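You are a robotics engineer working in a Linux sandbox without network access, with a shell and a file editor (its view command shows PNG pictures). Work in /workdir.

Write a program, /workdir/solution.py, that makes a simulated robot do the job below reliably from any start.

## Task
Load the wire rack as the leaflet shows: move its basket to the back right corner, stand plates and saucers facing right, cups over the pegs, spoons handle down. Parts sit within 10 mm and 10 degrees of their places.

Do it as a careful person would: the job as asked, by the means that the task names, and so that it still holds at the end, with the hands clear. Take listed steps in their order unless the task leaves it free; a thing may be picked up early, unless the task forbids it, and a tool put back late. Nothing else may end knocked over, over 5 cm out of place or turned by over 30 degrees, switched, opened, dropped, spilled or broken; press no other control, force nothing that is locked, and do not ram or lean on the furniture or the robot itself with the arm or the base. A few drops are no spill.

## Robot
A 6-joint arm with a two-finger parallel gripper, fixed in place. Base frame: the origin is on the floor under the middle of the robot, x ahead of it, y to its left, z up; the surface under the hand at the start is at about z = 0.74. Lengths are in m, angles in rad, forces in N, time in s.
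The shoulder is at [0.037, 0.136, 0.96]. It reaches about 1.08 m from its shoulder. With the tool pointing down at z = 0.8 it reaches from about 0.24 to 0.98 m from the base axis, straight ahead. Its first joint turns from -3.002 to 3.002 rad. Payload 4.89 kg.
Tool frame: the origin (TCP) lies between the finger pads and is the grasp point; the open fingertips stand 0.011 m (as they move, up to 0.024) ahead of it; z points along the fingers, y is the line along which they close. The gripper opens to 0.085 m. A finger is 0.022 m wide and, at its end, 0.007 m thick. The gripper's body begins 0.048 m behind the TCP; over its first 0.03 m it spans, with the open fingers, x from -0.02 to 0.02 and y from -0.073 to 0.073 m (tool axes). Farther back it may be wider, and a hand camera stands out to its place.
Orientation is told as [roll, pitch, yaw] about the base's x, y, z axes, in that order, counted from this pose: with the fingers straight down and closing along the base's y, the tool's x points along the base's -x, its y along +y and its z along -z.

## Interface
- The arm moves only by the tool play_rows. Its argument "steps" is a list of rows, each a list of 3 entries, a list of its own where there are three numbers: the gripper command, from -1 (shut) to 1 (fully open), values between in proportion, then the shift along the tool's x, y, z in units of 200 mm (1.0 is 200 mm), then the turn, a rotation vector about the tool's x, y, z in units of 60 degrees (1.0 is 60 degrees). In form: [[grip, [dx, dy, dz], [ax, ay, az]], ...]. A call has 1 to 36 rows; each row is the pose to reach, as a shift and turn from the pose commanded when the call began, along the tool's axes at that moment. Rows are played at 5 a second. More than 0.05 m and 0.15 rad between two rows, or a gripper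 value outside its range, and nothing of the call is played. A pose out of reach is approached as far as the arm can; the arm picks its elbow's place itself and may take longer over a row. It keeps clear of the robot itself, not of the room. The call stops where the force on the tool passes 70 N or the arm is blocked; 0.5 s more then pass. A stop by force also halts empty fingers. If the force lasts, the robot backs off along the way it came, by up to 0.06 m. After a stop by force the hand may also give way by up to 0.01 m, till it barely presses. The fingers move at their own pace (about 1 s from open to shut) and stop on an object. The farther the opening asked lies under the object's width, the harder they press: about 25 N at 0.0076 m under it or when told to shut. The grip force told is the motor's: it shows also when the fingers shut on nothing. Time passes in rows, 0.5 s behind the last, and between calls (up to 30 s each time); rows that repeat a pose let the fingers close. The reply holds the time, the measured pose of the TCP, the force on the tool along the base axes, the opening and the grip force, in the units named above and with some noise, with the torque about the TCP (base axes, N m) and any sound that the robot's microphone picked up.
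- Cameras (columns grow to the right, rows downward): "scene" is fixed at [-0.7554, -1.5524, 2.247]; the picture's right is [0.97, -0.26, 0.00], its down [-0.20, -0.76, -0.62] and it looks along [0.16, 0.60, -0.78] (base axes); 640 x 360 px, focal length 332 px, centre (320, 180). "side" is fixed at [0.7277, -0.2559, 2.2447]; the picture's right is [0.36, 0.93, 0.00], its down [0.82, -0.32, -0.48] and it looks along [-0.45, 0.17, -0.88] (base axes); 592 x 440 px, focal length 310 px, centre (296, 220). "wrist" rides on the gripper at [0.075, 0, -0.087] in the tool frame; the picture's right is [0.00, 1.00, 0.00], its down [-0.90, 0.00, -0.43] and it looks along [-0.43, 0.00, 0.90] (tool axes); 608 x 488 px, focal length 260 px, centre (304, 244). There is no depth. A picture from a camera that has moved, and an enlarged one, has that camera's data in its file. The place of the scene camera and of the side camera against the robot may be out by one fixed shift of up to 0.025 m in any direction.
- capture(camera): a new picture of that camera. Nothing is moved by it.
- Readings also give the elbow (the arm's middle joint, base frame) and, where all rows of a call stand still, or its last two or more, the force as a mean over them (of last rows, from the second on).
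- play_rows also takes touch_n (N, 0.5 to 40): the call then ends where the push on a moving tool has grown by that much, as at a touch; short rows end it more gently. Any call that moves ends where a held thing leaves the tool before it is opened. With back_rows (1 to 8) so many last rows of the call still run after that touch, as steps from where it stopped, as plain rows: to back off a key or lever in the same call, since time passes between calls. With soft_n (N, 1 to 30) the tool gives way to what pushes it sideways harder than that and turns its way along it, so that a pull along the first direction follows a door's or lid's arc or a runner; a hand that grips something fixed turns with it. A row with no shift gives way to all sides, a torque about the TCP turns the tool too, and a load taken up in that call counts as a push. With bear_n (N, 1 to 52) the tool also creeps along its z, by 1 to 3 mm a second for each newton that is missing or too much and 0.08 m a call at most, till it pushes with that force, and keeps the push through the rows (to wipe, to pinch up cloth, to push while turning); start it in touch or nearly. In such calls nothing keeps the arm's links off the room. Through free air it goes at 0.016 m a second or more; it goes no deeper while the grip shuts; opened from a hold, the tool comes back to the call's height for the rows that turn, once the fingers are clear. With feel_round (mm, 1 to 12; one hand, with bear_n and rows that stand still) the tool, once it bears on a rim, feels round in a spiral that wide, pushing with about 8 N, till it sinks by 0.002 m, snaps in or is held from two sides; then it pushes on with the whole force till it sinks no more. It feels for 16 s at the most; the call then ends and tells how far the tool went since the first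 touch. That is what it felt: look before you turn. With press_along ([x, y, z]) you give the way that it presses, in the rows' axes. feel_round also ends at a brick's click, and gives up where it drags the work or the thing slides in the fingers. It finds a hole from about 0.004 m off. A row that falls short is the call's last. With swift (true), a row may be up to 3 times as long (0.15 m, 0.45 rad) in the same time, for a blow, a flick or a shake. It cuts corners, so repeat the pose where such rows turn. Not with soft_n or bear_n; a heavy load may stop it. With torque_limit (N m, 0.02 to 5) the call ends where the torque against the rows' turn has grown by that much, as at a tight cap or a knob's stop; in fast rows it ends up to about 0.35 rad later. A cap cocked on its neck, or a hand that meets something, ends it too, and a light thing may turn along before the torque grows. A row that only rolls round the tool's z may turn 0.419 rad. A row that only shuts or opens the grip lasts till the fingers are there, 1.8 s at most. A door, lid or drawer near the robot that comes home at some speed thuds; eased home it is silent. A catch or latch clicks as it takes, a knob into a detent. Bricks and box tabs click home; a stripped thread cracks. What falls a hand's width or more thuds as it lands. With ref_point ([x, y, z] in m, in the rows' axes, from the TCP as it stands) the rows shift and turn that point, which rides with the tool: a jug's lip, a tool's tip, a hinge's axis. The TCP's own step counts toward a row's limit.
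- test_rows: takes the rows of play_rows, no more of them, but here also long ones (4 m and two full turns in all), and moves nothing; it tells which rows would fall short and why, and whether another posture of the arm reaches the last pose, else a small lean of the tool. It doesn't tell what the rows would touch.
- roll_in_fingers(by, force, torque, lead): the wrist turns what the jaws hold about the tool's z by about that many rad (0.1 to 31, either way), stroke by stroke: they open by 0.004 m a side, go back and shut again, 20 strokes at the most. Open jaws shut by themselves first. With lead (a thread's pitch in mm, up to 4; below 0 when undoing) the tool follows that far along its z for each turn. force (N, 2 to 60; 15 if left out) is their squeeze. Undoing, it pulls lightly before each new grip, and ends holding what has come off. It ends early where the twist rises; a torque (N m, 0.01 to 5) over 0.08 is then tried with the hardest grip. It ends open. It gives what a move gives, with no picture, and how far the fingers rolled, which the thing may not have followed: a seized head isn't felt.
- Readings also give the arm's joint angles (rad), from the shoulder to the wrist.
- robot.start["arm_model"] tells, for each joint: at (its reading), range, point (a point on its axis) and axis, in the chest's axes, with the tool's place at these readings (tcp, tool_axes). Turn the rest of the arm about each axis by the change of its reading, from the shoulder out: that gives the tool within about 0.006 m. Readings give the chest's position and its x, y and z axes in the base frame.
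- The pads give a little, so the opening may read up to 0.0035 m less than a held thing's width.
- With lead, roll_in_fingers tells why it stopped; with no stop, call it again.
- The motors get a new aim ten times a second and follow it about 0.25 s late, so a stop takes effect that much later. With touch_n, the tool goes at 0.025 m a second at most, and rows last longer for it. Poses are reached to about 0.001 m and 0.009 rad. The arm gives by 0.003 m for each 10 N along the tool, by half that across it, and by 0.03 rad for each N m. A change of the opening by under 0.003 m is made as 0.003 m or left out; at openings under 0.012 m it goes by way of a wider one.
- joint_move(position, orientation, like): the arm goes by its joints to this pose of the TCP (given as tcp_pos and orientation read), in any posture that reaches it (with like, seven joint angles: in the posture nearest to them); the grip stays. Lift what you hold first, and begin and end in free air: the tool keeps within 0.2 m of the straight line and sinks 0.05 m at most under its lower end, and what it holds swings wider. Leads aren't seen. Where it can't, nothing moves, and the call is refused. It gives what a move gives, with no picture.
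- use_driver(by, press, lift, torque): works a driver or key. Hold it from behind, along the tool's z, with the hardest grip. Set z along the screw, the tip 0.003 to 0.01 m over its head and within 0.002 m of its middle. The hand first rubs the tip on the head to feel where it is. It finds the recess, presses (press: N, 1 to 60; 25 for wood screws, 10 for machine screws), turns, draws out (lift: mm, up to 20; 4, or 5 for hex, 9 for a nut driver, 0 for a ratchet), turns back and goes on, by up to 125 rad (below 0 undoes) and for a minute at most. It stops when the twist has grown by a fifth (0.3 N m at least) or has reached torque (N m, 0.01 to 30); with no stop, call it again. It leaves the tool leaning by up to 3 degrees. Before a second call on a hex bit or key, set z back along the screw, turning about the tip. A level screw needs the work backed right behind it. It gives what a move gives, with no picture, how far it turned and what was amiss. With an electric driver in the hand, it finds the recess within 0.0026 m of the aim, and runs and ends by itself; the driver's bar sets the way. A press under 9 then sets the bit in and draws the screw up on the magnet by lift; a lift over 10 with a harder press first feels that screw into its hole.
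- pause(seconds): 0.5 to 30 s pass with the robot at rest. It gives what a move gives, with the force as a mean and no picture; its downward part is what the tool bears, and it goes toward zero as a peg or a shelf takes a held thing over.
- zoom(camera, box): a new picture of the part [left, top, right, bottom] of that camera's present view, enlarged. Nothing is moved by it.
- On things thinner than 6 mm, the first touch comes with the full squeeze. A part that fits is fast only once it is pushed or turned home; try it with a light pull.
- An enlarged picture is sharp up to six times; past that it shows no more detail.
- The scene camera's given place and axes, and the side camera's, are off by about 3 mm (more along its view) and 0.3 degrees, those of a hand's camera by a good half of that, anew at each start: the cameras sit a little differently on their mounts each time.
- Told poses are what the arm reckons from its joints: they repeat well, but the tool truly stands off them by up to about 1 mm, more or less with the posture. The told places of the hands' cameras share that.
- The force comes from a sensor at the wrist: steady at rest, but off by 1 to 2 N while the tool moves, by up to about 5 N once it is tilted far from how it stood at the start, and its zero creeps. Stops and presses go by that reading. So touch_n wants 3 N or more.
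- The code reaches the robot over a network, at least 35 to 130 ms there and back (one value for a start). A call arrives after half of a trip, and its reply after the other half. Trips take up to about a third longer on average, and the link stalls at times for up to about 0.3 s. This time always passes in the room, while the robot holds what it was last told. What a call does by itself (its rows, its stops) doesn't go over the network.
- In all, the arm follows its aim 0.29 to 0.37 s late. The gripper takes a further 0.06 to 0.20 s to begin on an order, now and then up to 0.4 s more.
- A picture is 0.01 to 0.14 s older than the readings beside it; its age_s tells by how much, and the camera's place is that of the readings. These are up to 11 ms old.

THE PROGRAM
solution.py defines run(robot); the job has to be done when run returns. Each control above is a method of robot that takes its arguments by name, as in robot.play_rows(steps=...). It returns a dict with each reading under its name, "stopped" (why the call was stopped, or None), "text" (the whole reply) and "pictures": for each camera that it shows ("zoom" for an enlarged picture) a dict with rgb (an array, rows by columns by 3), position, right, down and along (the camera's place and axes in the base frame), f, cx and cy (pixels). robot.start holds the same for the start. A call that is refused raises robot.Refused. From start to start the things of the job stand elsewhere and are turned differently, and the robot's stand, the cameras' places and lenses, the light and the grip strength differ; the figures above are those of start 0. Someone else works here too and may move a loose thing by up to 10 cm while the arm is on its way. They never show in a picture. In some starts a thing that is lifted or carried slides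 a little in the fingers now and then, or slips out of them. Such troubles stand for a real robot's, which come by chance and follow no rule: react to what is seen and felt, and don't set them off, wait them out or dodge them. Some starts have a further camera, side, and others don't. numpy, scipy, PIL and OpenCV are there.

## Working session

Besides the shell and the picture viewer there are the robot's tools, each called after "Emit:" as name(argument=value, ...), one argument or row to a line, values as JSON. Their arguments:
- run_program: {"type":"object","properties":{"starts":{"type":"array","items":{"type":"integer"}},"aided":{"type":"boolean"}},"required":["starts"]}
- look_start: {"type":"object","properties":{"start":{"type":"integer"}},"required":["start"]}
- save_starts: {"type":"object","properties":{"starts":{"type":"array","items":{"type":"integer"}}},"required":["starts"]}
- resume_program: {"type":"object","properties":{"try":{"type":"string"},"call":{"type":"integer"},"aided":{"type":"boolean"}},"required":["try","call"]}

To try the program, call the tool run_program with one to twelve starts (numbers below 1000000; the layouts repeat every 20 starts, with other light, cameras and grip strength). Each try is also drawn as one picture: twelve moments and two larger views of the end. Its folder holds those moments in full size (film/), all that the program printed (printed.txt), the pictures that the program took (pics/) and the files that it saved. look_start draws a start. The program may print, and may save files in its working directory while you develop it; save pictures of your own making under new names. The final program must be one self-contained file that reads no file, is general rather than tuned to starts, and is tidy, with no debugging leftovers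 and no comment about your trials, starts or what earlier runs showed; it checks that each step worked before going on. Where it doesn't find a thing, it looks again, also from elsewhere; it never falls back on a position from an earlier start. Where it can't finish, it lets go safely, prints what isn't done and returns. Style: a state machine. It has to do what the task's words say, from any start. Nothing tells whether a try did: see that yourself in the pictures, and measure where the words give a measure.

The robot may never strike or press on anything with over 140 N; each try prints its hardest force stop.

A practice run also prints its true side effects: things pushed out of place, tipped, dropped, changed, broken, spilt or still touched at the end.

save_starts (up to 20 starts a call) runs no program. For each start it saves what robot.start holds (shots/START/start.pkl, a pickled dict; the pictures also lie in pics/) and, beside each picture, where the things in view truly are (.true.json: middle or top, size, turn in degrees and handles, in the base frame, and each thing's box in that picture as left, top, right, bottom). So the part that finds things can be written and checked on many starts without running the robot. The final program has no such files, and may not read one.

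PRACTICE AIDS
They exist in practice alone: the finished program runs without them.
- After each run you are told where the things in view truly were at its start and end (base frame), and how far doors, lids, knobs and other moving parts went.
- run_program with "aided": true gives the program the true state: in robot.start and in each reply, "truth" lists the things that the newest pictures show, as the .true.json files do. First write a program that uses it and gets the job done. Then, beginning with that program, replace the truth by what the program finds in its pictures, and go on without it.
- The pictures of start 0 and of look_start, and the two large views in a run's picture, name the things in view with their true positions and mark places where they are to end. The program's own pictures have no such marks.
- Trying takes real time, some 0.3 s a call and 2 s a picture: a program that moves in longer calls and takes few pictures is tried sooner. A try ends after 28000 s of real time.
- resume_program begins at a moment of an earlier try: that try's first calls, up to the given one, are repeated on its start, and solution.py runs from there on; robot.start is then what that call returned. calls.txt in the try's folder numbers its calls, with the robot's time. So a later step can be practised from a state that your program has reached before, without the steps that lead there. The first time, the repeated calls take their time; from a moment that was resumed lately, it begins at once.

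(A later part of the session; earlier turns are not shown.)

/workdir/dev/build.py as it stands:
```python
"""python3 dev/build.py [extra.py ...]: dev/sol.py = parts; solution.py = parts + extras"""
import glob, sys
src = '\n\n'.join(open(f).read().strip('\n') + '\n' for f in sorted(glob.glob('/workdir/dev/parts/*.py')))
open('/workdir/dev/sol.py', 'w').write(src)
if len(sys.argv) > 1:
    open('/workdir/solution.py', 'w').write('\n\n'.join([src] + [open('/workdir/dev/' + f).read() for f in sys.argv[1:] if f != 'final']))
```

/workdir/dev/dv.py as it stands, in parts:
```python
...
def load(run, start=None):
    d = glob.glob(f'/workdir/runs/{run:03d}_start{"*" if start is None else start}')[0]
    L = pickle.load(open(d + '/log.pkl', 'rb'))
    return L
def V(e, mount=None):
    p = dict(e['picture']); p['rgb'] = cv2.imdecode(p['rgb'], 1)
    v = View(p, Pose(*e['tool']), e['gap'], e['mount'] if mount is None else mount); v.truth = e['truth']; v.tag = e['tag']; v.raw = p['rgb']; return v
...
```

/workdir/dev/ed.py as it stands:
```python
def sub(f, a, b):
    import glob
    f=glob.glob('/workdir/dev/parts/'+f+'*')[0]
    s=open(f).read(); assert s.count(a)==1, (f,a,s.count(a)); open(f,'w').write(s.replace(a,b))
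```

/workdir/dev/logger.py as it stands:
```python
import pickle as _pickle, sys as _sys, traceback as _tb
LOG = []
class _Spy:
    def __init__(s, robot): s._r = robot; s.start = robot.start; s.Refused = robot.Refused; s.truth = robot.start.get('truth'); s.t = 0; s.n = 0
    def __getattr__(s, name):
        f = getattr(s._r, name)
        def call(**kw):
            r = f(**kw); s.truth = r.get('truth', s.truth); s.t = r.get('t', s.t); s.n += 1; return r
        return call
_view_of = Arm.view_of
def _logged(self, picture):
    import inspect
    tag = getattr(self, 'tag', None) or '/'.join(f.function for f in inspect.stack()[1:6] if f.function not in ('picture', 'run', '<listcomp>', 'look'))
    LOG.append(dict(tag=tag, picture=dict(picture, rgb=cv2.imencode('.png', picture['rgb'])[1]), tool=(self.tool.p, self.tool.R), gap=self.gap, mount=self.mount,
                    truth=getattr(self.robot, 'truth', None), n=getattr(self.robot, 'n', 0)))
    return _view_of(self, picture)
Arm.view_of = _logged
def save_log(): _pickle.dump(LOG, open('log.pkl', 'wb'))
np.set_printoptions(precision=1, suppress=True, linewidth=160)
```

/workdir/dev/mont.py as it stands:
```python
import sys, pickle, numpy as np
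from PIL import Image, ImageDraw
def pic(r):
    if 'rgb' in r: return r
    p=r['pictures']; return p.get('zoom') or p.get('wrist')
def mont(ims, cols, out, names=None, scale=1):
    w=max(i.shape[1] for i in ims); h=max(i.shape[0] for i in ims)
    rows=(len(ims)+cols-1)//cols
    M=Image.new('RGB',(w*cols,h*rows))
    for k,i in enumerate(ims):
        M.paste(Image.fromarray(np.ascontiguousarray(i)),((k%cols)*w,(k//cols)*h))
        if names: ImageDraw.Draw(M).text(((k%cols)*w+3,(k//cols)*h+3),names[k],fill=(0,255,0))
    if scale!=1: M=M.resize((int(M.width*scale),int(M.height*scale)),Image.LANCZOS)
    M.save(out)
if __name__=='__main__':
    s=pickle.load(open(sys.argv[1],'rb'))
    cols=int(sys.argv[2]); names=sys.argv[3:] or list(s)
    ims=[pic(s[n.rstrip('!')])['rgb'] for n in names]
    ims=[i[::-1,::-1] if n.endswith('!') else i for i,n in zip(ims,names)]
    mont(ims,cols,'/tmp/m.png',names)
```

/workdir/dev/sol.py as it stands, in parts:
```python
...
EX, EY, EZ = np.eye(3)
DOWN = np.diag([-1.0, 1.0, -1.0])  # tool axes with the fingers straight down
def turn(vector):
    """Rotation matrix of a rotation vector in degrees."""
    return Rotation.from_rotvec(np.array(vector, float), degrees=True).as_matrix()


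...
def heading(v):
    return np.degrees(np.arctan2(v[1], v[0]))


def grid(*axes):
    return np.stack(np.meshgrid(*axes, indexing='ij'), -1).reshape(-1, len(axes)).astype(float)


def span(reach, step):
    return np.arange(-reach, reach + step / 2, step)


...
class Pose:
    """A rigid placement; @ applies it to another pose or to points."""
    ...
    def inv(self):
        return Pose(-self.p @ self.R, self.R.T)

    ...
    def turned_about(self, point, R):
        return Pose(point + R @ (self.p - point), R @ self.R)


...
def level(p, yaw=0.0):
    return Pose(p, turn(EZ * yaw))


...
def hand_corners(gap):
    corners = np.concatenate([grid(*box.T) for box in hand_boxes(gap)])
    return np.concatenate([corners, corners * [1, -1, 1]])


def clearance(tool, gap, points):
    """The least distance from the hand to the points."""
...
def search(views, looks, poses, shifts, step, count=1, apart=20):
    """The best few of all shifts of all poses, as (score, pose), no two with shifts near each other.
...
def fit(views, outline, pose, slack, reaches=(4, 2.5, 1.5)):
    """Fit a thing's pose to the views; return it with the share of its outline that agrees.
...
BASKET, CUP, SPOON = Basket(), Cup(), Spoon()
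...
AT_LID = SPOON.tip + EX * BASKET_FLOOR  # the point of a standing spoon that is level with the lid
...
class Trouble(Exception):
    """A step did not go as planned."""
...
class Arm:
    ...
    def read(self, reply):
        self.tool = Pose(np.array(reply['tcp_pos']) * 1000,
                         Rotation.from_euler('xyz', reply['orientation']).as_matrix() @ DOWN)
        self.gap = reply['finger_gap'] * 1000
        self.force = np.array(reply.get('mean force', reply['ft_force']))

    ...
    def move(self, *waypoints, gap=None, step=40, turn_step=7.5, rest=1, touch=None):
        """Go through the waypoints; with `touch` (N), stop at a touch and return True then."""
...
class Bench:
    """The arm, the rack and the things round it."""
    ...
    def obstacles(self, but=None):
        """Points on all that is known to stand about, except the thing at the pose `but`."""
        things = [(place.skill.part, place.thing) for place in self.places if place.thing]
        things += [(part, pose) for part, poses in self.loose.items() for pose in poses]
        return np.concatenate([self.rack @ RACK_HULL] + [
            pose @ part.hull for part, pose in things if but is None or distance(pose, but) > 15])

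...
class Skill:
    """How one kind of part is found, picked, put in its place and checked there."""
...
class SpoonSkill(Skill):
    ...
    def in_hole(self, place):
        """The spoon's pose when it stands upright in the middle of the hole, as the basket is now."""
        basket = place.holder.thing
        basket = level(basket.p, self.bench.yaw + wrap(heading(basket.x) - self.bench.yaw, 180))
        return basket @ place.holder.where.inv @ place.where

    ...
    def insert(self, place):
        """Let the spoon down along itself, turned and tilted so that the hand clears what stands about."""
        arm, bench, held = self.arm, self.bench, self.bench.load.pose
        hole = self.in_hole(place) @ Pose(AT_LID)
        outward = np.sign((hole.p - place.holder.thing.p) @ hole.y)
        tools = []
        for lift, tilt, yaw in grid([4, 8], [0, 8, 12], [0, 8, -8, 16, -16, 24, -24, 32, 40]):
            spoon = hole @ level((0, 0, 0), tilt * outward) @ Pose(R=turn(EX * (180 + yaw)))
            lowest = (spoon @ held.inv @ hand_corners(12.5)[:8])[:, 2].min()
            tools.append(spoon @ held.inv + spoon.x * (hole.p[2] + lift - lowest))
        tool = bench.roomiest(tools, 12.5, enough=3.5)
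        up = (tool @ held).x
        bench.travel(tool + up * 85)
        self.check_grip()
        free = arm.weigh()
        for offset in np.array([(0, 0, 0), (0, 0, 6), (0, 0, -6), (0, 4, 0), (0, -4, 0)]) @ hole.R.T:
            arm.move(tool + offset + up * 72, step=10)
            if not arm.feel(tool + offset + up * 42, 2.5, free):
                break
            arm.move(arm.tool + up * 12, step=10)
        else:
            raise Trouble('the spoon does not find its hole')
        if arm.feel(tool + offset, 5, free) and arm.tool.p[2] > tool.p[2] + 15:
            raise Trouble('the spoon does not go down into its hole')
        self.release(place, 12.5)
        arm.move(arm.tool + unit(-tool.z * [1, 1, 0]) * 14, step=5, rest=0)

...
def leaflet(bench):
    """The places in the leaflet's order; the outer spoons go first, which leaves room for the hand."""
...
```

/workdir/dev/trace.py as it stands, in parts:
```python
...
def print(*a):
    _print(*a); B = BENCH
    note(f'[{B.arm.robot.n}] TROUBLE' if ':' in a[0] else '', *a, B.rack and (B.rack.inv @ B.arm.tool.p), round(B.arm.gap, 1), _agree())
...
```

View /tmp/m.png

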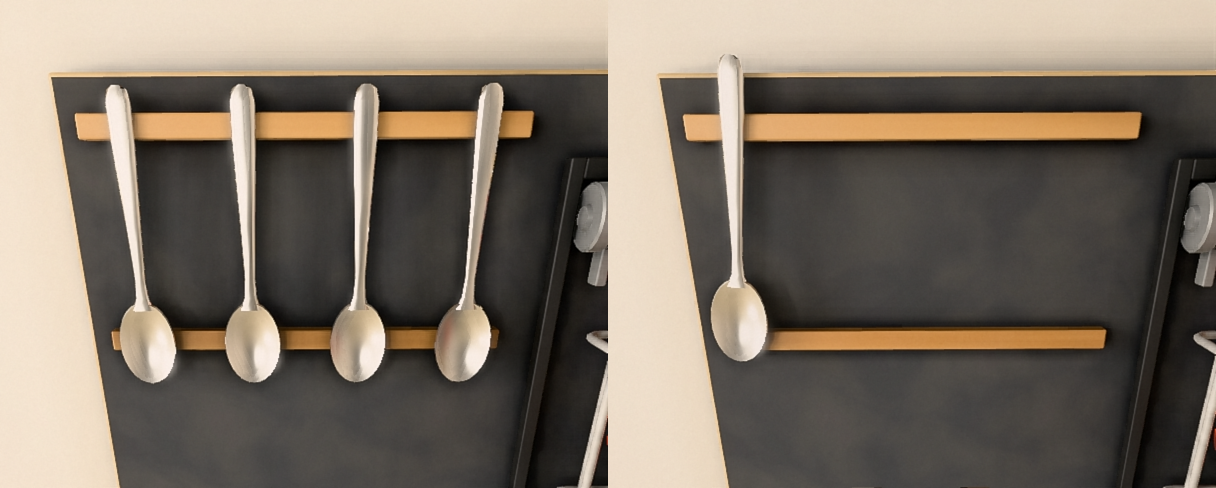

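```bash
cd /workdir; cat > /tmp/room3.py <<'E'
exec(open('/workdir/dev/dv.py').read())
class A: gap=12.5
rack=level((600,200,762),0)
b=Bench.__new__(Bench); b.arm=A(); b.rack=rack; b.loose={}; b.load=None
pl=b.places=leaflet(b)
for p in pl[:11]: p.thing=rack@p.where
pl[0].thing=pl[0].thing-rack.x*3
sp=pl[11].skill
def stood(p,dy=0):
    g=sp.in_hole(p); return g.turned_about(g@SPOON.tip,turn(np.cross(EZ,g.z)*4.5))+g.z*1.6+EY*dy
yaws=[-16,-8,-4,0,4,8,12,16,24]
for k in range(11,15):
    place=pl[k]
    hole=sp.in_hole(place)@Pose(AT_LID); outward=np.sign((hole.p-place.holder.thing.p)@hole.y)
    pts=b.obstacles()
    for roll in ((0,-6,-12) if k==11 else (0,)):
        held=(Pose((8,0,0))@Pose(R=turn(EX*roll)@turn(EY*35)@DOWN)@Pose((0,0,-20))).inv
        print(place.label,'roll',roll,'yaws',yaws)
        for lift in (4,8):
          for tilt in (0,4,8,12,16):
            res=[]
            for yaw in yaws:
                spoon=hole@level((0,0,0),tilt*outward)@Pose(R=turn(EX*(180+yaw)))
                lowest=(spoon@held.inv@hand_corners(12.5)[:8])[:,2].min()
                tool=spoon@held.inv+spoon.x*(hole.p[2]+lift-lowest)
                res.append(min(clearance(tool+EZ*l,12.5,pts) for l in (0,20)))
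            print('   ',lift,tilt,np.array(res))
    place.thing=stood(place)
E
python3 /tmp/room3.py
```

```text
spoon 1 roll 0 yaws [-16, -8, -4, 0, 4, 8, 12, 16, 24]
    4 0 [0.  0.  0.  0.  3.6 4.  4.1 4.  2.6]
    4 4 [0.  0.  0.  0.  1.3 4.3 4.2 4.2 4.3]
    4 8 [0.  0.  0.  0.  0.  4.2 4.1 4.2 4.4]
    4 12 [0.  0.  0.  0.  0.  4.  3.8 3.9 4.4]
    4 16 [0.  0.  0.  0.  0.  1.9 3.6 3.7 4.4]
    8 0 [0.  0.  0.  0.  4.4 8.  8.  8.  4. ]
    8 4 [0.  0.  0.  0.  1.8 8.1 8.  8.1 6.8]
    8 8 [0.  0.  0.  0.  0.  7.3 7.9 7.9 8.3]
    8 12 [0.  0.  0.  0.  0.  4.6 7.7 7.7 8. ]
    8 16 [0.  0.  0.  0.  0.  1.9 7.5 7.5 7.7]
spoon 1 roll -6 yaws [-16, -8, -4, 0, 4, 8, 12, 16, 24]
    4 0 [0.  0.  0.  0.  0.  0.  4.  4.1 4. ]
    4 4 [0.  0.  0.  0.  0.  0.  4.4 4.2 4.2]
    4 8 [0.  0.  0.  0.  0.  0.  2.9 4.1 4.3]
    4 12 [0.  0.  0.  0.  0.  0.  0.5 3.9 4.1]
    4 16 [0.  0.  0.  0.  0.  0.  0.  3.7 3.8]
    8 0 [0.  0.  0.  0.  0.  0.3 8.  8.  8. ]
    8 4 [0.  0.  0.  0.  0.  0.  5.9 8.1 8.2]
    8 8 [0.  0.  0.  0.  0.  0.  3.2 7.9 8. ]
    8 12 [0.  0.  0.  0.  0.  0.  0.5 7.8 7.8]
    8 16 [0.  0.  0.  0.  0.  0.  0.  6.  7.5]
spoon 1 roll -12 yaws [-16, -8, -4, 0, 4, 8, 12, 16, 24]
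    4 0 [0.  0.  0.  0.  0.  0.  0.  3.6 4.1]
    4 4 [0.  0.  0.  0.  0.  0.  0.  1.3 4.2]
    4 8 [0.  0.  0.  0.  0.  0.  0.  0.  4.1]
    4 12 [0.  0.  0.  0.  0.  0.  0.  0.  3.8]
    4 16 [0.  0.  0.  0.  0.  0.  0.  0.  3.6]
    8 0 [0.  0.  0.  0.  0.  0.  0.  4.4 8. ]
    8 4 [0.  0.  0.  0.  0.  0.  0.  1.8 8. ]
    8 8 [0.  0.  0.  0.  0.  0.  0.  0.  7.9]
    8 12 [0.  0.  0.  0.  0.  0.  0.  0.  7.7]
    8 16 [0.  0.  0.  0.  0.  0.  0.  0.  7.5]
spoon 4 roll 0 yaws [-16, -8, -4, 0, 4, 8, 12, 16, 24]
    4 0 [4.  4.  4.  4.1 4.  4.  4.1 4.  4. ]
    4 4 [2.9 3.1 3.3 2.8 2.7 2.8 3.1 2.9 2.9]
    4 8 [1.8 2.  2.3 1.6 1.3 1.6 2.1 1.8 1.7]
    4 12 [0.8 1.2 1.3 0.7 0.3 0.1 0.4 0.3 0.5]
    4 16 [0.  0.7 0.6 0.2 0.  0.  0.  0.  0. ]
    8 0 [8.  8.  8.  8.1 8.  8.  8.  8.  8. ]
    8 4 [6.9 6.8 6.9 6.7 6.6 6.7 6.9 6.8 6.8]
    8 8 [5.4 5.4 5.5 5.3 5.2 5.3 5.6 5.4 5.5]
    8 12 [4.  4.  4.2 3.9 3.8 3.6 3.8 3.7 4.2]
    8 16 [2.7 2.6 2.9 2.5 2.3 1.3 1.6 1.5 2.9]
spoon 2 roll 0 yaws [-16, -8, -4, 0, 4, 8, 12, 16, 24]
    4 0 [0. 0. 0. 0. 0. 0. 0. 0. 0.]
    4 4 [0.  1.3 0.  0.  0.  0.  0.  0.  0. ]
    4 8 [0.  4.2 1.9 0.  0.  0.  0.  0.  0. ]
    4 12 [0.  4.3 4.2 2.6 0.3 0.  0.  0.  0. ]
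    4 16 [0.  0.1 4.1 4.3 3.1 0.8 0.  0.  0. ]
    8 0 [0.  1.7 0.3 0.  0.  0.  0.  0.  0. ]
    8 4 [0.  3.5 2.  0.5 0.  0.  0.  0.  0. ]
    8 8 [0.  5.1 3.9 2.1 0.5 0.  0.  0.  0. ]
    8 12 [0.  3.8 4.7 4.3 2.  0.4 0.  0.  0. ]
    8 16 [0.  0.1 3.1 3.8 4.3 2.  0.2 0.  0. ]
spoon 3 roll 0 yaws [-16, -8, -4, 0, 4, 8, 12, 16, 24]
    4 0 [0.  0.  0.  0.  0.  0.  0.9 2.5 3.6]
    4 4 [0.  0.  0.  0.  0.  0.5 2.7 3.2 2.2]
    4 8 [0.  0.  0.  0.  1.3 1.7 2.1 2.2 0. ]
    4 12 [0.  0.  0.3 0.8 0.2 0.6 1.1 1.5 0. ]
    4 16 [0.  0.  0.3 0.1 0.  0.  0.  0.5 0. ]
    8 0 [0.  0.  0.  0.  0.3 1.7 2.7 3.1 3.5]
    8 4 [0.  0.  0.  0.  1.2 2.8 4.5 4.6 5. ]
    8 8 [0.  0.  0.  0.5 2.5 4.8 4.2 3.7 1.3]
    8 12 [0.  0.  0.3 2.6 4.2 4.3 3.7 2.7 0. ]
    8 16 [0.  0.8 2.9 3.  2.9 3.  3.2 2.  0. ]
```

```bash
cd /workdir; cat dev/resume.py; grep -n "^\[" runs/021_start16/log.txt | cut -c1-100 | sed -n 28,50p; sed -n '360,368p' runs/021_start16/calls.txt | cut -c1-150
```

```text
# resume helper: RESUME = dict(rack=(p, yaw), mount=[...], done=[labels], standing={label: facing})
def run(robot):
    global BENCH, LOADER, VERBOSE
    VERBOSE = RESUME.get('verbose', True)
    spy = _Spy(robot); spy.start = dict(spy.pause(seconds=0.5), pictures=spy.capture(camera='wrist')['pictures'])
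    L = LOADER = Loader(spy); B = BENCH = L.bench
    B.rack = level(*RESUME['rack']); L.arm.mount = np.array(RESUME['mount']); L.arm.opening = L.arm.gap
    for p in L.places:
        if any(p.label.startswith(d) for d in RESUME['done']):
            p.thing = p.left = B.rack @ p.where; p.good = True
    if RESUME.get('quick', True):
        _ex = Loader.examine
        Loader.examine = lambda s, p: None if p.good and p.label[:2] in ('pl', 'sa', 'cu') else _ex(s, p)
    L.survey = lambda: L.choose
    try: L.run()
    finally: save_log(); _pickle.dump(WAY, open('way.pkl', 'wb'))
103:[391] basket exam GOOD [101.3 -85.4  82.1] y0.2 t0.0 | T[100 -85  82] y-90 t0 [0.45, 0.89, 0.9]
122:[415] spoon 1 exam GOOD [105.3 -18.7  90. ] lean[4. 0.] f1 | T[104 -18  90] y2 t94 [0.94, 0.8, 0
125:[418] basket exam GOOD [101.3 -85.3  82.1] y0.2 t0.0 | T[100 -85  82] y-90 t0 [0.45, 0.79, 0.82]
126:[420] spoon 4 find 3 [ -86.6 -236.2   10.8] y0 | T[ -87 -236   11] y0 t0 [1.0, 0.29, 0.27, 0.99,
135:[445] spoon 4 exam bad [ 109.  -148.5   87.5] lean[10. 12.] f176 | T[ 107 -148   88] y48 t79 [0.
138:[448] basket exam GOOD [101.2 -85.5  82.1] y0.0 t0.0 | T[100 -86  82] y-90 t0 [0.44, 0.88, 0.88]
157:[472] spoon 4 exam GOOD [ 105.7 -152.1   89.9] lean[4. 0.] f2 | T[ 105 -152   90] y0 t94 [0.88, 
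160:[475] basket exam GOOD [101.6 -85.7  82.1] y0.3 t0.0 | T[100 -85  82] y-90 t0 [0.43, 0.88, 0.85]
161:[477] spoon 2 find 2 [ -86.4 -342.1   10.8] y0 | T[ -87 -342   11] y0 t0 [0.28, 1.0, 0.99, 0.31,
169:[500] spoon 2 exam bad [108.1 -57.7  88.2] lean[ 11. -10.] f172 | T[107 -57  88] y-46 t78 [0.77,
172:[503] basket exam GOOD [101.3 -85.7  82.1] y0.4 t0.0 | T[100 -86  82] y-90 t0 [0.46, 0.84, 0.84]
191:[527] spoon 2 exam GOOD [104.6 -58.5  90.1] lean[4. 0.] f-1 | T[105 -58  90] y-1 t94 [0.77, 0.94
194:[530] basket exam GOOD [101.3 -86.4  82.1] y0.4 t0.0 | T[100 -87  82] y-90 t0 [0.43, 0.84, 0.84]
195:[532] spoon 3 find 1 [ -86.5 -395.3   10.8] y-0 | T[ -87 -395   11] y0 t0 [1.0, 0.36, 0.3, 0.27]
203:[555] spoon 3 exam bad [ 108.8 -111.7   88.5] lean[11.  7.] f-178 | T[ 107 -112   89] y33 t79 [0
206:[558] basket exam GOOD [101.3 -86.5  82.1] y0.3 t0.0 | T[100 -87  82] y-90 t0 [0.43, 0.84, 0.84]
225:[582] spoon 3 exam GOOD [ 105.7 -113.9   90.2] lean[4. 0.] f1 | T[ 105 -114   90] y2 t94 [0.89, 
227:[585] basket exam GOOD [101.6 -86.5  82.1] y0.5 t0.0 | T[100 -87  82] y-89 t0 [0.42, 0.86, 0.86]
228:[589] plate 1 exam GOOD [-57.9 144.9  97.1] l13.6 y-90 | T[-59 147  98] y-87 t77 [0.47, 0.44, 0.
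229:[594] plate 2 exam GOOD [-57.9 115.4  96.3] l13.7 y-90 | T[-59 115  97] y-84 t75 [0.57, 0.51, 0.
230:[599] plate 3 exam GOOD [-58.   84.2  96.5] l13.6 y-90 | T[-59  84  97] y-87 t75 [0.67, 0.53, 0.
231:[604] saucer 1 exam GOOD [-58.4  50.3  87.7] l10.9 y-90 | T[-59  52  87] y-90 t77 [0.45, 0.39, 0
232:[609] saucer 2 exam GOOD [-58.3  18.5  87.6] l12.7 y-90 | T[-59  21  87] y-91 t77 [0.47, 0.47, 0
360 559.4 s zoom
361 561.8 s play_rows
362 561.9 s zoom
363 562.0 s capture
364 564.9 s play_rows
365 565.0 s zoom
366 566.3 s play_rows
367 569.0 s play_rows
368 570.7 s play_rows
```

```bash
cd /workdir; cp -r dev/parts dev/parts_v3; python3 - <<'E'
exec(open('/workdir/dev/ed.py').read())
sub('60',"""        tools = []
        for lift, tilt, yaw in grid([4, 8], [0, 8, 12], [0, 8, -8, 16, -16, 24, -24, 32, 40]):
""","""        ways, tools = grid([4, 8], [0, 4, 8, 12], span(40, 8)), []
        for lift, tilt, yaw in sorted(ways, key=lambda way: abs(way) @ (2, 0.5, 1)):
""")
sub('60',"""        \"\"\"Let the spoon down along itself, turned and tilted so that the hand clears what stands about.\"\"\"
""","""        \"\"\"Let the spoon down along itself, turned and tilted no more than the hand needs for room.\"\"\"
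""")
E
head -1 runs/021_start16/log.txt; sed -n 86,96p runs/021_start16/log.txt | cut -c1-120; python3 - <<'E'
import pickle
L=pickle.load(open('/workdir/runs/021_start16/log.pkl','rb'))
print(list(L[-1]['mount'].round(3)), L[-1]['rack'][0])
E
cat > dev/r.py <<'E'
DROPS = {'spoon 1': (-24, 0, 0), 'spoon 4': (95, -20, 15), 'spoon 2': (0, -75, -10)}
_lift = Skill.lift
def _drop(self):
    _lift(self)
    shift = DROPS.pop(LOADER.place.label, None)
    if shift:
        B, A = self.bench, self.arm
        neck = A.tool @ B.load.pose.p
        A.move(A.tool.turned_about(neck, turn(EZ * shift[2])) + B.rack.R @ np.array([shift[0], shift[1], -25.0]))
        A.move(gap=18, rest=3)
        A.gap = 0
        raise Trouble('test drop')
Skill.lift = _drop
E
```

```text
survey [589.3 184.8 762.2] 0.09 [-0.7  1.5  2.4  0.1  0.1 -0.1] [0.11, 0.12, 0.6, 0.51, 0.37]
    touch [-0.1 -0.1 -7.7] [0.8 0.5 0.4]
    felt [-0.1  0.2  1. ]
[360] cup 4 exam GOOD [ -85.9 -126.8   49.6] t0.5 | T[ -87 -127   50] y-45 t0 [0.91]
      [361] travel [138.2 -85.7 213.7] 62.4 [1.2 0.6 0.2] B T[100 -86  82] y-90 t0 S T[ -87 -237   11] y0 t0
  rack [589.1 184.7 762.2] -0.03 [0.46]
[363] basket exam GOOD [101.1 -85.7  82.2] y0.4 t0.0 | T[100 -86  82] y-90 t0 [0.46, 0.89, 0.89]
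[365] spoon 1 find 3 [ -86.2 -289.5   10.8] y0 | T[ -87 -290   11] y0 t0 [0.22, 0.99, 1.0, 0.24, 1.0, 0.36]
  [373] took 6.3 yaw-0 [ -86.7 -289.6   10.8] y-0 | T[ -87 -290   11] y0 t0 [0.93]
      [375] travel [ 83.3 -21.  212.9] 6.3 [-0.2  2.1  0.8] B T[100 -86  82] y-90 t0 S T[102 -18 192] y115 t90
      [377] insert [ 84.  -22.1 200. ] 6.3 [0.  2.1 1.3] B T[100 -86  82] y-90 t0 S T[103 -20 180] y116 t90
      [378] feel [ 84.6 -22.2 170.1] 6.3 [0.2 2.5 1. ] B T[100 -86  82] y-90 t0 S T[104 -20 150] y-54 t90
[np.float64(-0.661), np.float64(1.543), np.float64(2.394), np.float64(0.091), np.float64(0.058), np.float64(-0.147)] [589.21574661 184.54721648 762.15688913]
```

```bash
cd /workdir; cat >> dev/r.py <<'E'
RESUME = dict(rack=((589.2, 184.6, 762.2), 0.0), mount=[-0.661, 1.543, 2.394, 0.091, 0.058, -0.147], done=['basket', 'plate', 'saucer', 'cup'])
E
python3 dev/build.py logger.py trace.py r.py resume.py
```

```text
(no output)
```

Emit:
resume_program(
  try="021_start16",
  call=360,
  aided=true,
)

```text
start 16: the program ran to its end; ended at 921 s after 233 calls; force stops 0; side effects: none; picture: runs/022_start16/film.png
truly, at the start (base frame, m): slotted basket middle [0.53, 0.242, 0.844], turned -90.0 degrees; tea plate middle [0.558, 0.446, 0.845], turned -90.0 degrees; tea plate middle [0.558, 0.584, 0.845], turned -90.0 degrees; tea plate middle [0.558, 0.481, 0.845], turned -90.0 degrees; small saucer middle [0.558, 0.409, 0.835], turned -90.0 degrees; small saucer middle [0.558, 0.547, 0.835], turned -90.0 degrees; demitasse cup middle [0.618, -0.08, 0.792], turned -90.0 degrees; coffee spoon middle [0.502, -0.052, 0.773], turned 0.0 degrees; demitasse cup middle [0.618, -0.18, 0.792], turned -90.0 degrees; coffee spoon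 middle [0.502, -0.105, 0.773], turned 0.0 degrees; demitasse cup middle [0.706, -0.08, 0.792], turned -90.0 degrees; coffee spoon middle [0.502, -0.158, 0.773], turned 0.0 degrees; demitasse cup middle [0.706, -0.18, 0.792], turned -90.0 degrees; coffee spoon middle [0.502, -0.211, 0.773], turned 0.0 degrees; small wire rack middle [0.585, 0.185, 0.814], turned -90.0 degrees; rack kit board middle [0.588, 0.185, 0.796], turned -90.0 degrees
truly, at the end (base frame, m): slotted basket middle [0.689, 0.099, 0.844], turned -89.0 degrees; tea plate middle [0.53, 0.331, 0.86], turned -87.0 degrees; tea plate middle [0.53, 0.268, 0.859], turned -87.0 degrees; tea plate middle [0.53, 0.299, 0.859], turned -84.0 degrees; small saucer middle [0.53, 0.236, 0.849], turned -90.0 degrees; small saucer middle [0.53, 0.173, 0.848], turned -85.0 degrees; small saucer middle [0.53, 0.205, 0.849], turned -91.0 degrees; demitasse cup middle [0.672, 0.31, 0.812], turned 0.0 degrees; coffee spoon middle [0.695, 0.034, 0.852], turned 2.0 degrees; demitasse cup middle [0.594, 0.06, 0.812], turned 177.0 degrees; coffee spoon middle [0.474, -0.106, 0.771], turned 0.0 degrees; demitasse cup middle [0.675, 0.221, 0.812], turned -90.0 degrees; coffee spoon middle [0.693, 0.165, 0.852], turned 3.0 degrees; demitasse cup middle [0.502, 0.058, 0.812], turned -45.0 degrees; coffee spoon middle [0.492, -0.284, 0.742], turned -29.0 degrees; small wire rack middle [0.585, 0.185, 0.814], turned -90.0 degrees
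spoon 1: test drop
spoon 4: test drop
spoon 2: test drop
spoon 2: none is to be seen
spoon 2: none is to be seen
spoon 3: none is to be seen
spoon 3: none is to be seen
Not done: spoon 2, spoon 3
```

```bash
cd /workdir; grep -v "^      " runs/022_start16/log.txt | cut -c1-150; cat > /tmp/a.py <<'E'
exec(open('/workdir/dev/dv.py').read())
L=load(22,16)
es=[e for e in L if e.get('place','') and 'spoon' in e['place'] and 'find' in e['tag']]
print([(e['n']) for e in es])
ims=[V(e).raw for e in es[1:7]]
cv2.imwrite('/tmp/m.png',np.vstack([np.hstack(ims[:3]),np.hstack(ims[3:6])])[...,::-1])
E
python3 /tmp/a.py
```

```text
  rack [589.  184.5 762.2] 0.02 [0.46]
[5] basket exam GOOD [101.  -85.6  82.1] y0.3 t0.0 | T[100 -86  82] y-90 t0 [0.46, 0.85, 0.85]
[7] spoon 1 find 3 [ -86.3 -289.4   10.8] y0 | T[ -87 -289   11] y0 t0 [1.0, 0.22, 1.0, 0.22, 1.0, 0.24]
  [15] took 6.9 yaw0 [ -86.8 -289.5   10.8] y-0 | T[ -87 -289   11] y0 t0 [0.93]
[18] TROUBLE spoon 1: test drop [ -91.3 -289.9   45.1] 0 []
  rack [589.5 184.5 762.2] 0.07 [0.47]
[24] basket exam GOOD [100.6 -85.6  82.1] y0.3 t0.0 | T[ 99 -86  82] y-90 t0 [0.47, 0.81, 0.81]
[26] spoon 1 find 2 [ -87.2 -342.2   10.8] y0 | T[ -88 -342   11] y0 t0 [0.34, 1.0, 1.0, 0.28, 0.42, 0.27]
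  [34] took 6.3 yaw-0 [ -87.6 -342.2   10.8] y-0 | T[ -88 -341   11] y0 t0 [0.93]
[49] spoon 1 exam bad [107.4 -16.9  87.8] lean[11. 14.] f179 | T[106 -17  88] y52 t79 [0.83, 0.6, 0.5, 0.53, 0.77, 0.8]
  rack [589.1 184.3 762.2] 0.05 [0.46]
[52] basket exam GOOD [101.  -85.4  82.1] y0.2 t0.0 | T[100 -85  82] y-90 t0 [0.46, 0.84, 0.84]
  [57] took 6.9 yaw-91 [102.3 -16.4  88.7] lean[ 6. 14.] f177 | T[102 -16  88] y65 t84 []
    touch [  0.   -0.2 -10. ] [0.8 0.2 0.8]
    touch [-0.1 -0.2 -9.9] [0.7 0.3 1.1]
    felt [-0.1 -0.6  1.2]
[76] spoon 1 exam GOOD [105.  -19.5  90. ] lean[ 4. -0.] f2 | T[104 -19  90] y2 t94 [0.92, 0.93, 0.64, 0.92, 0.78, 0.92]
  rack [589.1 184.5 762.2] 0.04 [0.45]
[79] basket exam GOOD [101.1 -85.5  82.1] y0.2 t0.0 | T[100 -86  82] y-90 t0 [0.45, 0.92, 0.92]
[81] spoon 4 find 2 [ -86.9 -236.1   10.8] y-0 | T[ -87 -236   11] y0 t0 [0.25, 1.0, 0.43, 0.97, 0.34, 0.28]
    touch [-0.9  0.6 -0. ] [ 0.5 -1.4  0.6]
  [91] took 7.3 yaw5 [ -87.  -236.    10.8] y-0 | T[ -87 -236   11] y0 t0 [0.95]
[94] TROUBLE spoon 4: test drop [  28.2 -255.2   43.6] 0 []
  rack [589.  184.5 762.2] 0.14 [0.47]
[100] basket exam GOOD [101.  -85.6  82.1] y0.2 t0.0 | T[100 -86  82] y-90 t0 [0.47, 0.77, 0.77]
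[102] spoon 4 find 2 [  -5.6 -256.2   10.8] y12 | T[   4 -254    6] y13 t2 [0.3, 1.0, 0.6, 0.43, 0.33, 0.38]
  [112] took 7.3 yaw16 [  -9.2 -257.4   10.8] y12 | T[   4 -253    6] y13 t6 [0.57, 0.56]
[127] spoon 4 exam bad [ 109.3 -148.6   87.8] lean[10. 12.] f178 | T[ 107 -148   88] y47 t79 [0.73, 0.79, 0.47, 0.7, 0.75, 0.85]
  rack [589.1 184.6 762.2] 0.08 [0.46]
[130] basket exam GOOD [101.2 -85.5  82. ] y0.3 t0.0 | T[100 -86  82] y-90 t0 [0.46, 0.86, 0.86]
  [135] took 6.9 yaw-90 [ 103.3 -148.2   88.8] lean[ 4. 12.] f178 | T[ 103 -148   89] y68 t85 []
    touch [ 0.4  0.  -9.4] [1.  0.8 0.9]
    touch [ 0.3  0.1 -9.4] [1.  0.5 0.9]
    felt [ 0.1 -0.1  0.7]
[154] spoon 4 exam GOOD [ 105.8 -151.2   90.3] lean[5. 0.] f2 | T[ 106 -151   90] y2 t95 [0.93, 0.65, 0.91, 0.54, 0.73, 0.93]
  rack [589.1 184.5 762.2] 0.0 [0.44]
[157] basket exam GOOD [101.7 -85.3  82. ] y0.8 t0.0 | T[100 -85  82] y-89 t0 [0.44, 0.9, 0.9]
[159] spoon 2 find 1 [ -86.2 -395.3   10.8] y0 | T[ -87 -395   11] y0 t0 [1.0, 0.2, 0.43, 0.31, 0.28, 0.29]
  [167] took 6.3 yaw-0 [ -87.  -395.4   10.8] y-0 | T[ -87 -395   11] y0 t1 [0.93]
[170] TROUBLE spoon 2: test drop [ -67.6 -474.3   45. ] 0 []
  rack [589.3 184.3 762.2] 0.05 [0.44]
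[176] basket exam GOOD [101.3 -85.4  82.1] y0.8 t0.0 | T[100 -85  82] y-89 t0 [0.44, 0.9, 0.91]
[183] TROUBLE spoon 2: none is to be seen [  64.7 -329.5  292.2] 18.2 [0.2, 0.38, 0.3, 0.26, 0.04, 0.23]
  rack [589.1 184.5 762.2] 0.06 [0.46]
[187] basket exam GOOD [101.5 -85.4  82.1] y0.9 t0.0 | T[100 -86  82] y-89 t0 [0.46, 0.78, 0.79]
[194] TROUBLE spoon 2: none is to be seen [  64.1 -330.5  292.9] 18.2 [0.17, 0.42, 0.3, 0.24, 0.08, 0.16]
  rack [589.1 184.3 762.2] 0.02 [0.45]
[198] basket exam GOOD [101.5 -85.3  82. ] y0.8 t0.0 | T[100 -85  82] y-89 t0 [0.45, 0.88, 0.88]
[205] TROUBLE spoon 3: none is to be seen [  65.  -329.9  292.6] 18.2 [0.17, 0.19, 0.29, 0.4, 0.1, 0.14]
  rack [589.  184.5 762.2] 0.08 [0.44]
[209] basket exam GOOD [101.5 -85.4  82.1] y0.8 t0.0 | T[100 -86  82] y-89 t0 [0.44, 0.91, 0.91]
[216] TROUBLE spoon 3: none is to be seen [  64.3 -329.2  293.2] 18.2 [0.16, 0.4, 0.28, 0.22, 0.15, 0.25]
  rack [589.2 184.5 762.2] 0.08 [0.44]
[220] basket exam GOOD [101.2 -85.5  82.1] y0.9 t0.0 | T[100 -86  82] y-89 t0 [0.44, 0.83, 0.82]
[226] spoon 1 exam GOOD [104.5 -19.5  90.1] lean[ 4. -0.] f2 | T[104 -20  90] y3 t94 [0.89, 0.92, 0.9, 0.88, 0.77, 0.91]
[232] spoon 4 exam GOOD [ 105.7 -151.2   90.3] lean[5. 0.] f2 | T[ 106 -151   90] y2 t95 [0.88, 0.73, 0.85, 0.68, 0.73, 0.88]
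[233] TROUBLE Not done: spoon 2, spoon 3 [ 70.6 -59.3 326.8] 18.2 []
[7, 26, 81, 102, 159, 178, 181, 183, 189, 192, 194, 200, 203, 205, 211, 214, 216]
```

View /tmp/m.png

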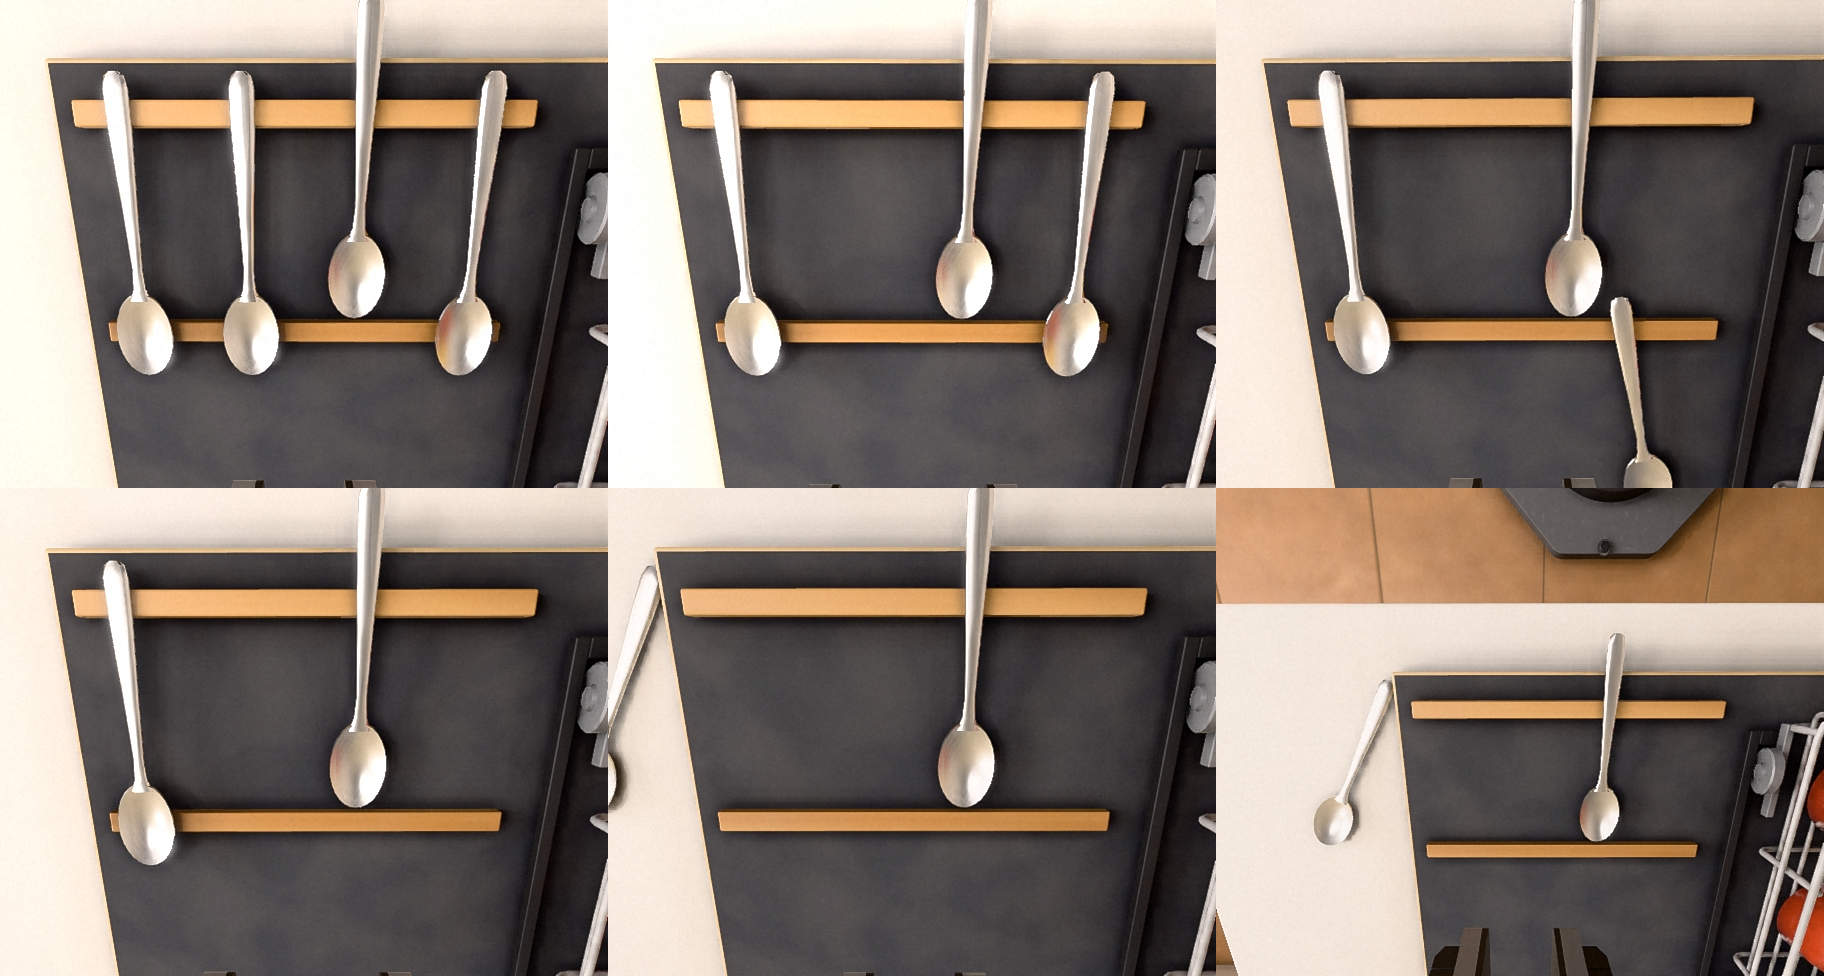

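```bash
cd /workdir; cat > /tmp/a.py <<'E'
exec(open('/workdir/dev/dv.py').read())
L=load(22,16)
es=[e for e in L if e.get('place','') and 'spoon' in e['place'] and 'find' in e['tag']]
for e in es[:7]:
    v=V(e); rack=Pose(*e['rack']); views=[v]
    shifts = grid(span(220, 4), span(150, 4), [0]) @ rack.R.T
    t=time.time()
    b=search(views, lambda eye: SPOON.bowl_patches, [rack @ Pose((0, -345, 14))], shifts, 4, 12, 14)
    print(e['n'],[(round(float(s),2),tuple((rack.inv@p.p)[:2].astype(int).tolist())) for s,p in b])
    bowls = search(views, lambda eye: SPOON.bowl_patches, [rack @ Pose((0, -345, 14))], shifts, 4, 160, 3)
    poses = [level((0, 0, 0), yaw) @ Pose(-SPOON.bowl) for yaw in range(0, 360, 3)]
    found = search(views, SPOON.looks, poses, np.array([pose.p for _, pose in bowls]), 3, 6, 25)
    for s,p in found:
        q,a=fit(views,SPOON.outline,p,(6,6,6,0,4,5),(6,4,2.5,1.5))
        print('    ',round(s,2),(rack.inv@p).p,round(heading(p.x)),'->',round(a,2),(rack.inv@q).p,np.degrees(q.x[2]).round(1))
    print(time.time()-t)
E
python3 /tmp/a.py
```

```text
7 [(0.58, (-44, -283)), (0.57, (-32, -391)), (0.56, (-36, -231)), (0.55, (-44, -339)), (0.54, (-172, -207)), (0.47, (-172, -427)), (0.45, (-160, -439)), (0.42, (-28, -343)), (0.42, (-32, -291)), (0.4, (-172, -327)), (0.4, (-172, -379)), (0.4, (-172, -275))]
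     1.35 [ -85.4 -343.    13.2] 0 -> 1.0 [ -86.1 -342.4   13.7] -0.9
     1.33 [-126.6 -343.    13.2] 180 -> 0.25 [-125.6 -343.6   13.3] 0.0
     1.31 [ -89.4 -395.    13.2] 0 -> 1.0 [ -86.3 -395.3   13.7] -0.4
     1.31 [-126.6 -395.    13.2] 180 -> 0.22 [-128.1 -394.    13. ] -0.3
     1.11 [ -85.3 -289.4   13.2] 3 -> 1.0 [ -86.2 -289.4   13.7] -0.8
     1.05 [-126.7 -292.6   13.2] -177 -> 0.29 [-125.6 -291.    13.3] -0.0
0.3721439838409424
26 [(0.59, (-32, -391)), (0.57, (-44, -339)), (0.54, (-172, -207)), (0.54, (-68, -291)), (0.54, (-36, -230)), (0.47, (-172, -427)), (0.43, (-172, -263)), (0.42, (-160, -439)), (0.41, (-172, -323)), (0.41, (-48, -391)), (0.41, (-172, -379)), (0.4, (-32, -347))]
     1.34 [-126.6 -395.1   13.2] 180 -> 0.28 [-124.8 -394.    13.2] -0.6
     1.33 [ -85.4 -394.9   13.2] 0 -> 1.0 [ -87.2 -395.1   13.6] -0.7
     1.32 [ -85.4 -342.9   13.2] 0 -> 1.0 [ -87.  -342.2   13.4] -0.9
     1.28 [-126.6 -343.1   13.2] 180 -> 0.38 [-124.2 -343.4   13.3] -0.1
     1.12 [-105.4 -290.9   13.2] 0 -> 0.43 [-104.4 -290.3   12.3] 0.1
     1.05 [-126.6 -235.1   13.2] 180 -> 0.27 [-126.6 -235.9   12.5] 0.2
0.35871458053588867
81 [(0.56, (-32, -391)), (0.56, (-172, -207)), (0.53, (-36, -235)), (0.51, (-72, -287)), (0.47, (-172, -427)), (0.44, (-172, -263)), (0.43, (-160, -439)), (0.4, (44, -479)), (0.4, (-172, -223)), (0.4, (28, -483)), (0.4, (-172, -315)), (0.4, (-172, -379))]
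     1.32 [-126.6 -395.    13.2] 180 -> 0.3 [-124.1 -393.7   13.1] -0.6
     1.32 [ -89.4 -395.    13.2] 0 -> 1.0 [ -86.7 -395.    13.7] -0.3
     1.1 [-105.4 -291.    13.2] 0 -> 0.45 [-104.1 -290.3   12.2] 0.1
     1.05 [ -85.3 -236.6   13.2] -3 -> 0.97 [ -87.  -236.2   13.5] 0.1
     1.04 [-126.7 -236.7   13.2] -177 -> 0.34 [-129.  -237.7   13.3] -0.2
     1.01 [ -90.6 -395.    13.2] 180 -> 0.26 [ -89.3 -394.4   15.1] -1.0
0.3582468032836914
102 [(0.59, (-32, -391)), (0.54, (-68, -291)), (0.53, (-172, -207)), (0.47, (-172, -427)), (0.42, (-172, -263)), (0.4, (-48, -391)), (0.4, (-172, -379)), (0.4, (-160, -439)), (0.4, (40, -479)), (0.39, (-172, -363)), (0.39, (-172, -243)), (0.39, (-172, -319))]
     1.36 [-126.6 -395.1   13.2] 180 -> 0.3 [-124.8 -393.9   13.1] -0.6
     1.34 [ -81.4 -394.9   13.2] 0 -> 1.0 [ -87.4 -395.    13.7] -0.9
     1.1 [  -8.4 -256.3   13.2] 12 -> 0.61 [  -5.5 -256.3   14.6] 0.3
     1.09 [-105.4 -290.9   13.2] 0 -> 0.43 [-104.7 -290.    12.2] 0.1
     1.02 [ -90.6 -395.1   13.2] 180 -> 0.23 [ -87.6 -395.2   13.5] -0.2
     0.96 [-126.6 -291.1   13.2] 180 -> 0.18 [-128.3 -289.5   13.3] 0.3
0.35941195487976074
159 [(0.57, (-32, -391)), (0.54, (-172, -207)), (0.52, (-60, -287)), (0.48, (-172, -427)), (0.44, (-160, -439)), (0.44, (-171, -263)), (0.43, (-76, -287)), (0.41, (-171, -315)), (0.41, (-171, -379)), (0.4, (-172, -243)), (0.4, (40, -479)), (0.39, (-47, -391))]
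     1.36 [ -89.4 -395.    13.2] 0 -> 1.0 [ -86.2 -395.2   13.6] -0.4
     1.32 [-126.6 -395.    13.2] 180 -> 0.25 [-127.8 -393.9   12.9] -0.3
     1.2 [-105.4 -291.    13.2] 0 -> 0.45 [-103.7 -290.5   12.3] 0.2
     1.05 [-126.6 -291.    13.2] 180 -> 0.29 [-127.7 -289.7   13.6] 0.2
     1.02 [ -90.6 -395.    13.2] 180 -> 0.26 [ -88.5 -395.1   14.8] -0.0
     0.96 [-136.  -389.6   13.2] -90 -> 0.29 [-135.6 -389.2   13.1] -0.1
0.3542976379394531
178 [(0.54, (-172, -207)), (0.53, (-68, -291)), (0.51, (-172, -423)), (0.44, (-159, -439)), (0.44, (-172, -263)), (0.41, (-171, -315)), (0.4, (-171, -243)), (0.4, (44, -479)), (0.38, (-171, -371)), (0.38, (-172, -335)), (0.38, (-163, -195)), (0.37, (-171, -227))]
     1.22 [-105.4 -291.    13.2] 0 -> 0.43 [-104.  -290.4   12.1] 0.2
     1.04 [-126.6 -291.    13.2] 180 -> 0.36 [-128.4 -289.4   13.3] 0.4
     0.91 [-136.  -389.6   13.2] -90 -> 0.31 [-136.6 -389.3   13.4] -0.1
     0.76 [-128.7 -312.3   13.2] -150 -> 0.11 [-128.6 -311.5   13.4] -0.1
     0.72 [-126.7 -425.4   13.2] 177 -> 0.35 [-126.7 -425.1   13.1] 0.2
     0.71 [-130.4 -422.7   13.2] -21 -> 0.23 [-131.3 -423.7   13.6] 0.1
0.354694128036499
181 [(0.52, (-68, -291)), (0.28, (-179, -263)), (0.28, (-180, -195)), (0.26, (-180, -315)), (0.26, (-180, -247)), (0.25, (-179, -231)), (0.23, (-179, -211)), (0.23, (-179, -331)), (0.21, (-179, -351)), (0.21, (-83, -291)), (0.2, (-183, -295)), (0.2, (-71, -439))]
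     1.26 [-105.4 -291.    13.2] 0 -> 0.41 [-104.9 -290.6   12.7] -0.3
     1.22 [-142.6 -291.    13.2] 180 -> 0.29 [-147.3 -291.    14.1] 0.1
     0.81 [-190.3 -217.7   13.2] -87 -> 0.14 [-192.5 -217.6   13.4] 0.3
     0.81 [-128.8 -301.    13.2] -162 -> 0.16 [-131.5 -300.6   14. ] 0.1
     0.8 [-190.4 -240.3   13.2] 87 -> 0.2 [-192.3 -240.4   13.4] 0.3
     0.7 [-191.1 -182.2   13.2] -81 -> 0.08 [-190.1 -182.5   12.9] -0.1
0.34564924240112305
```

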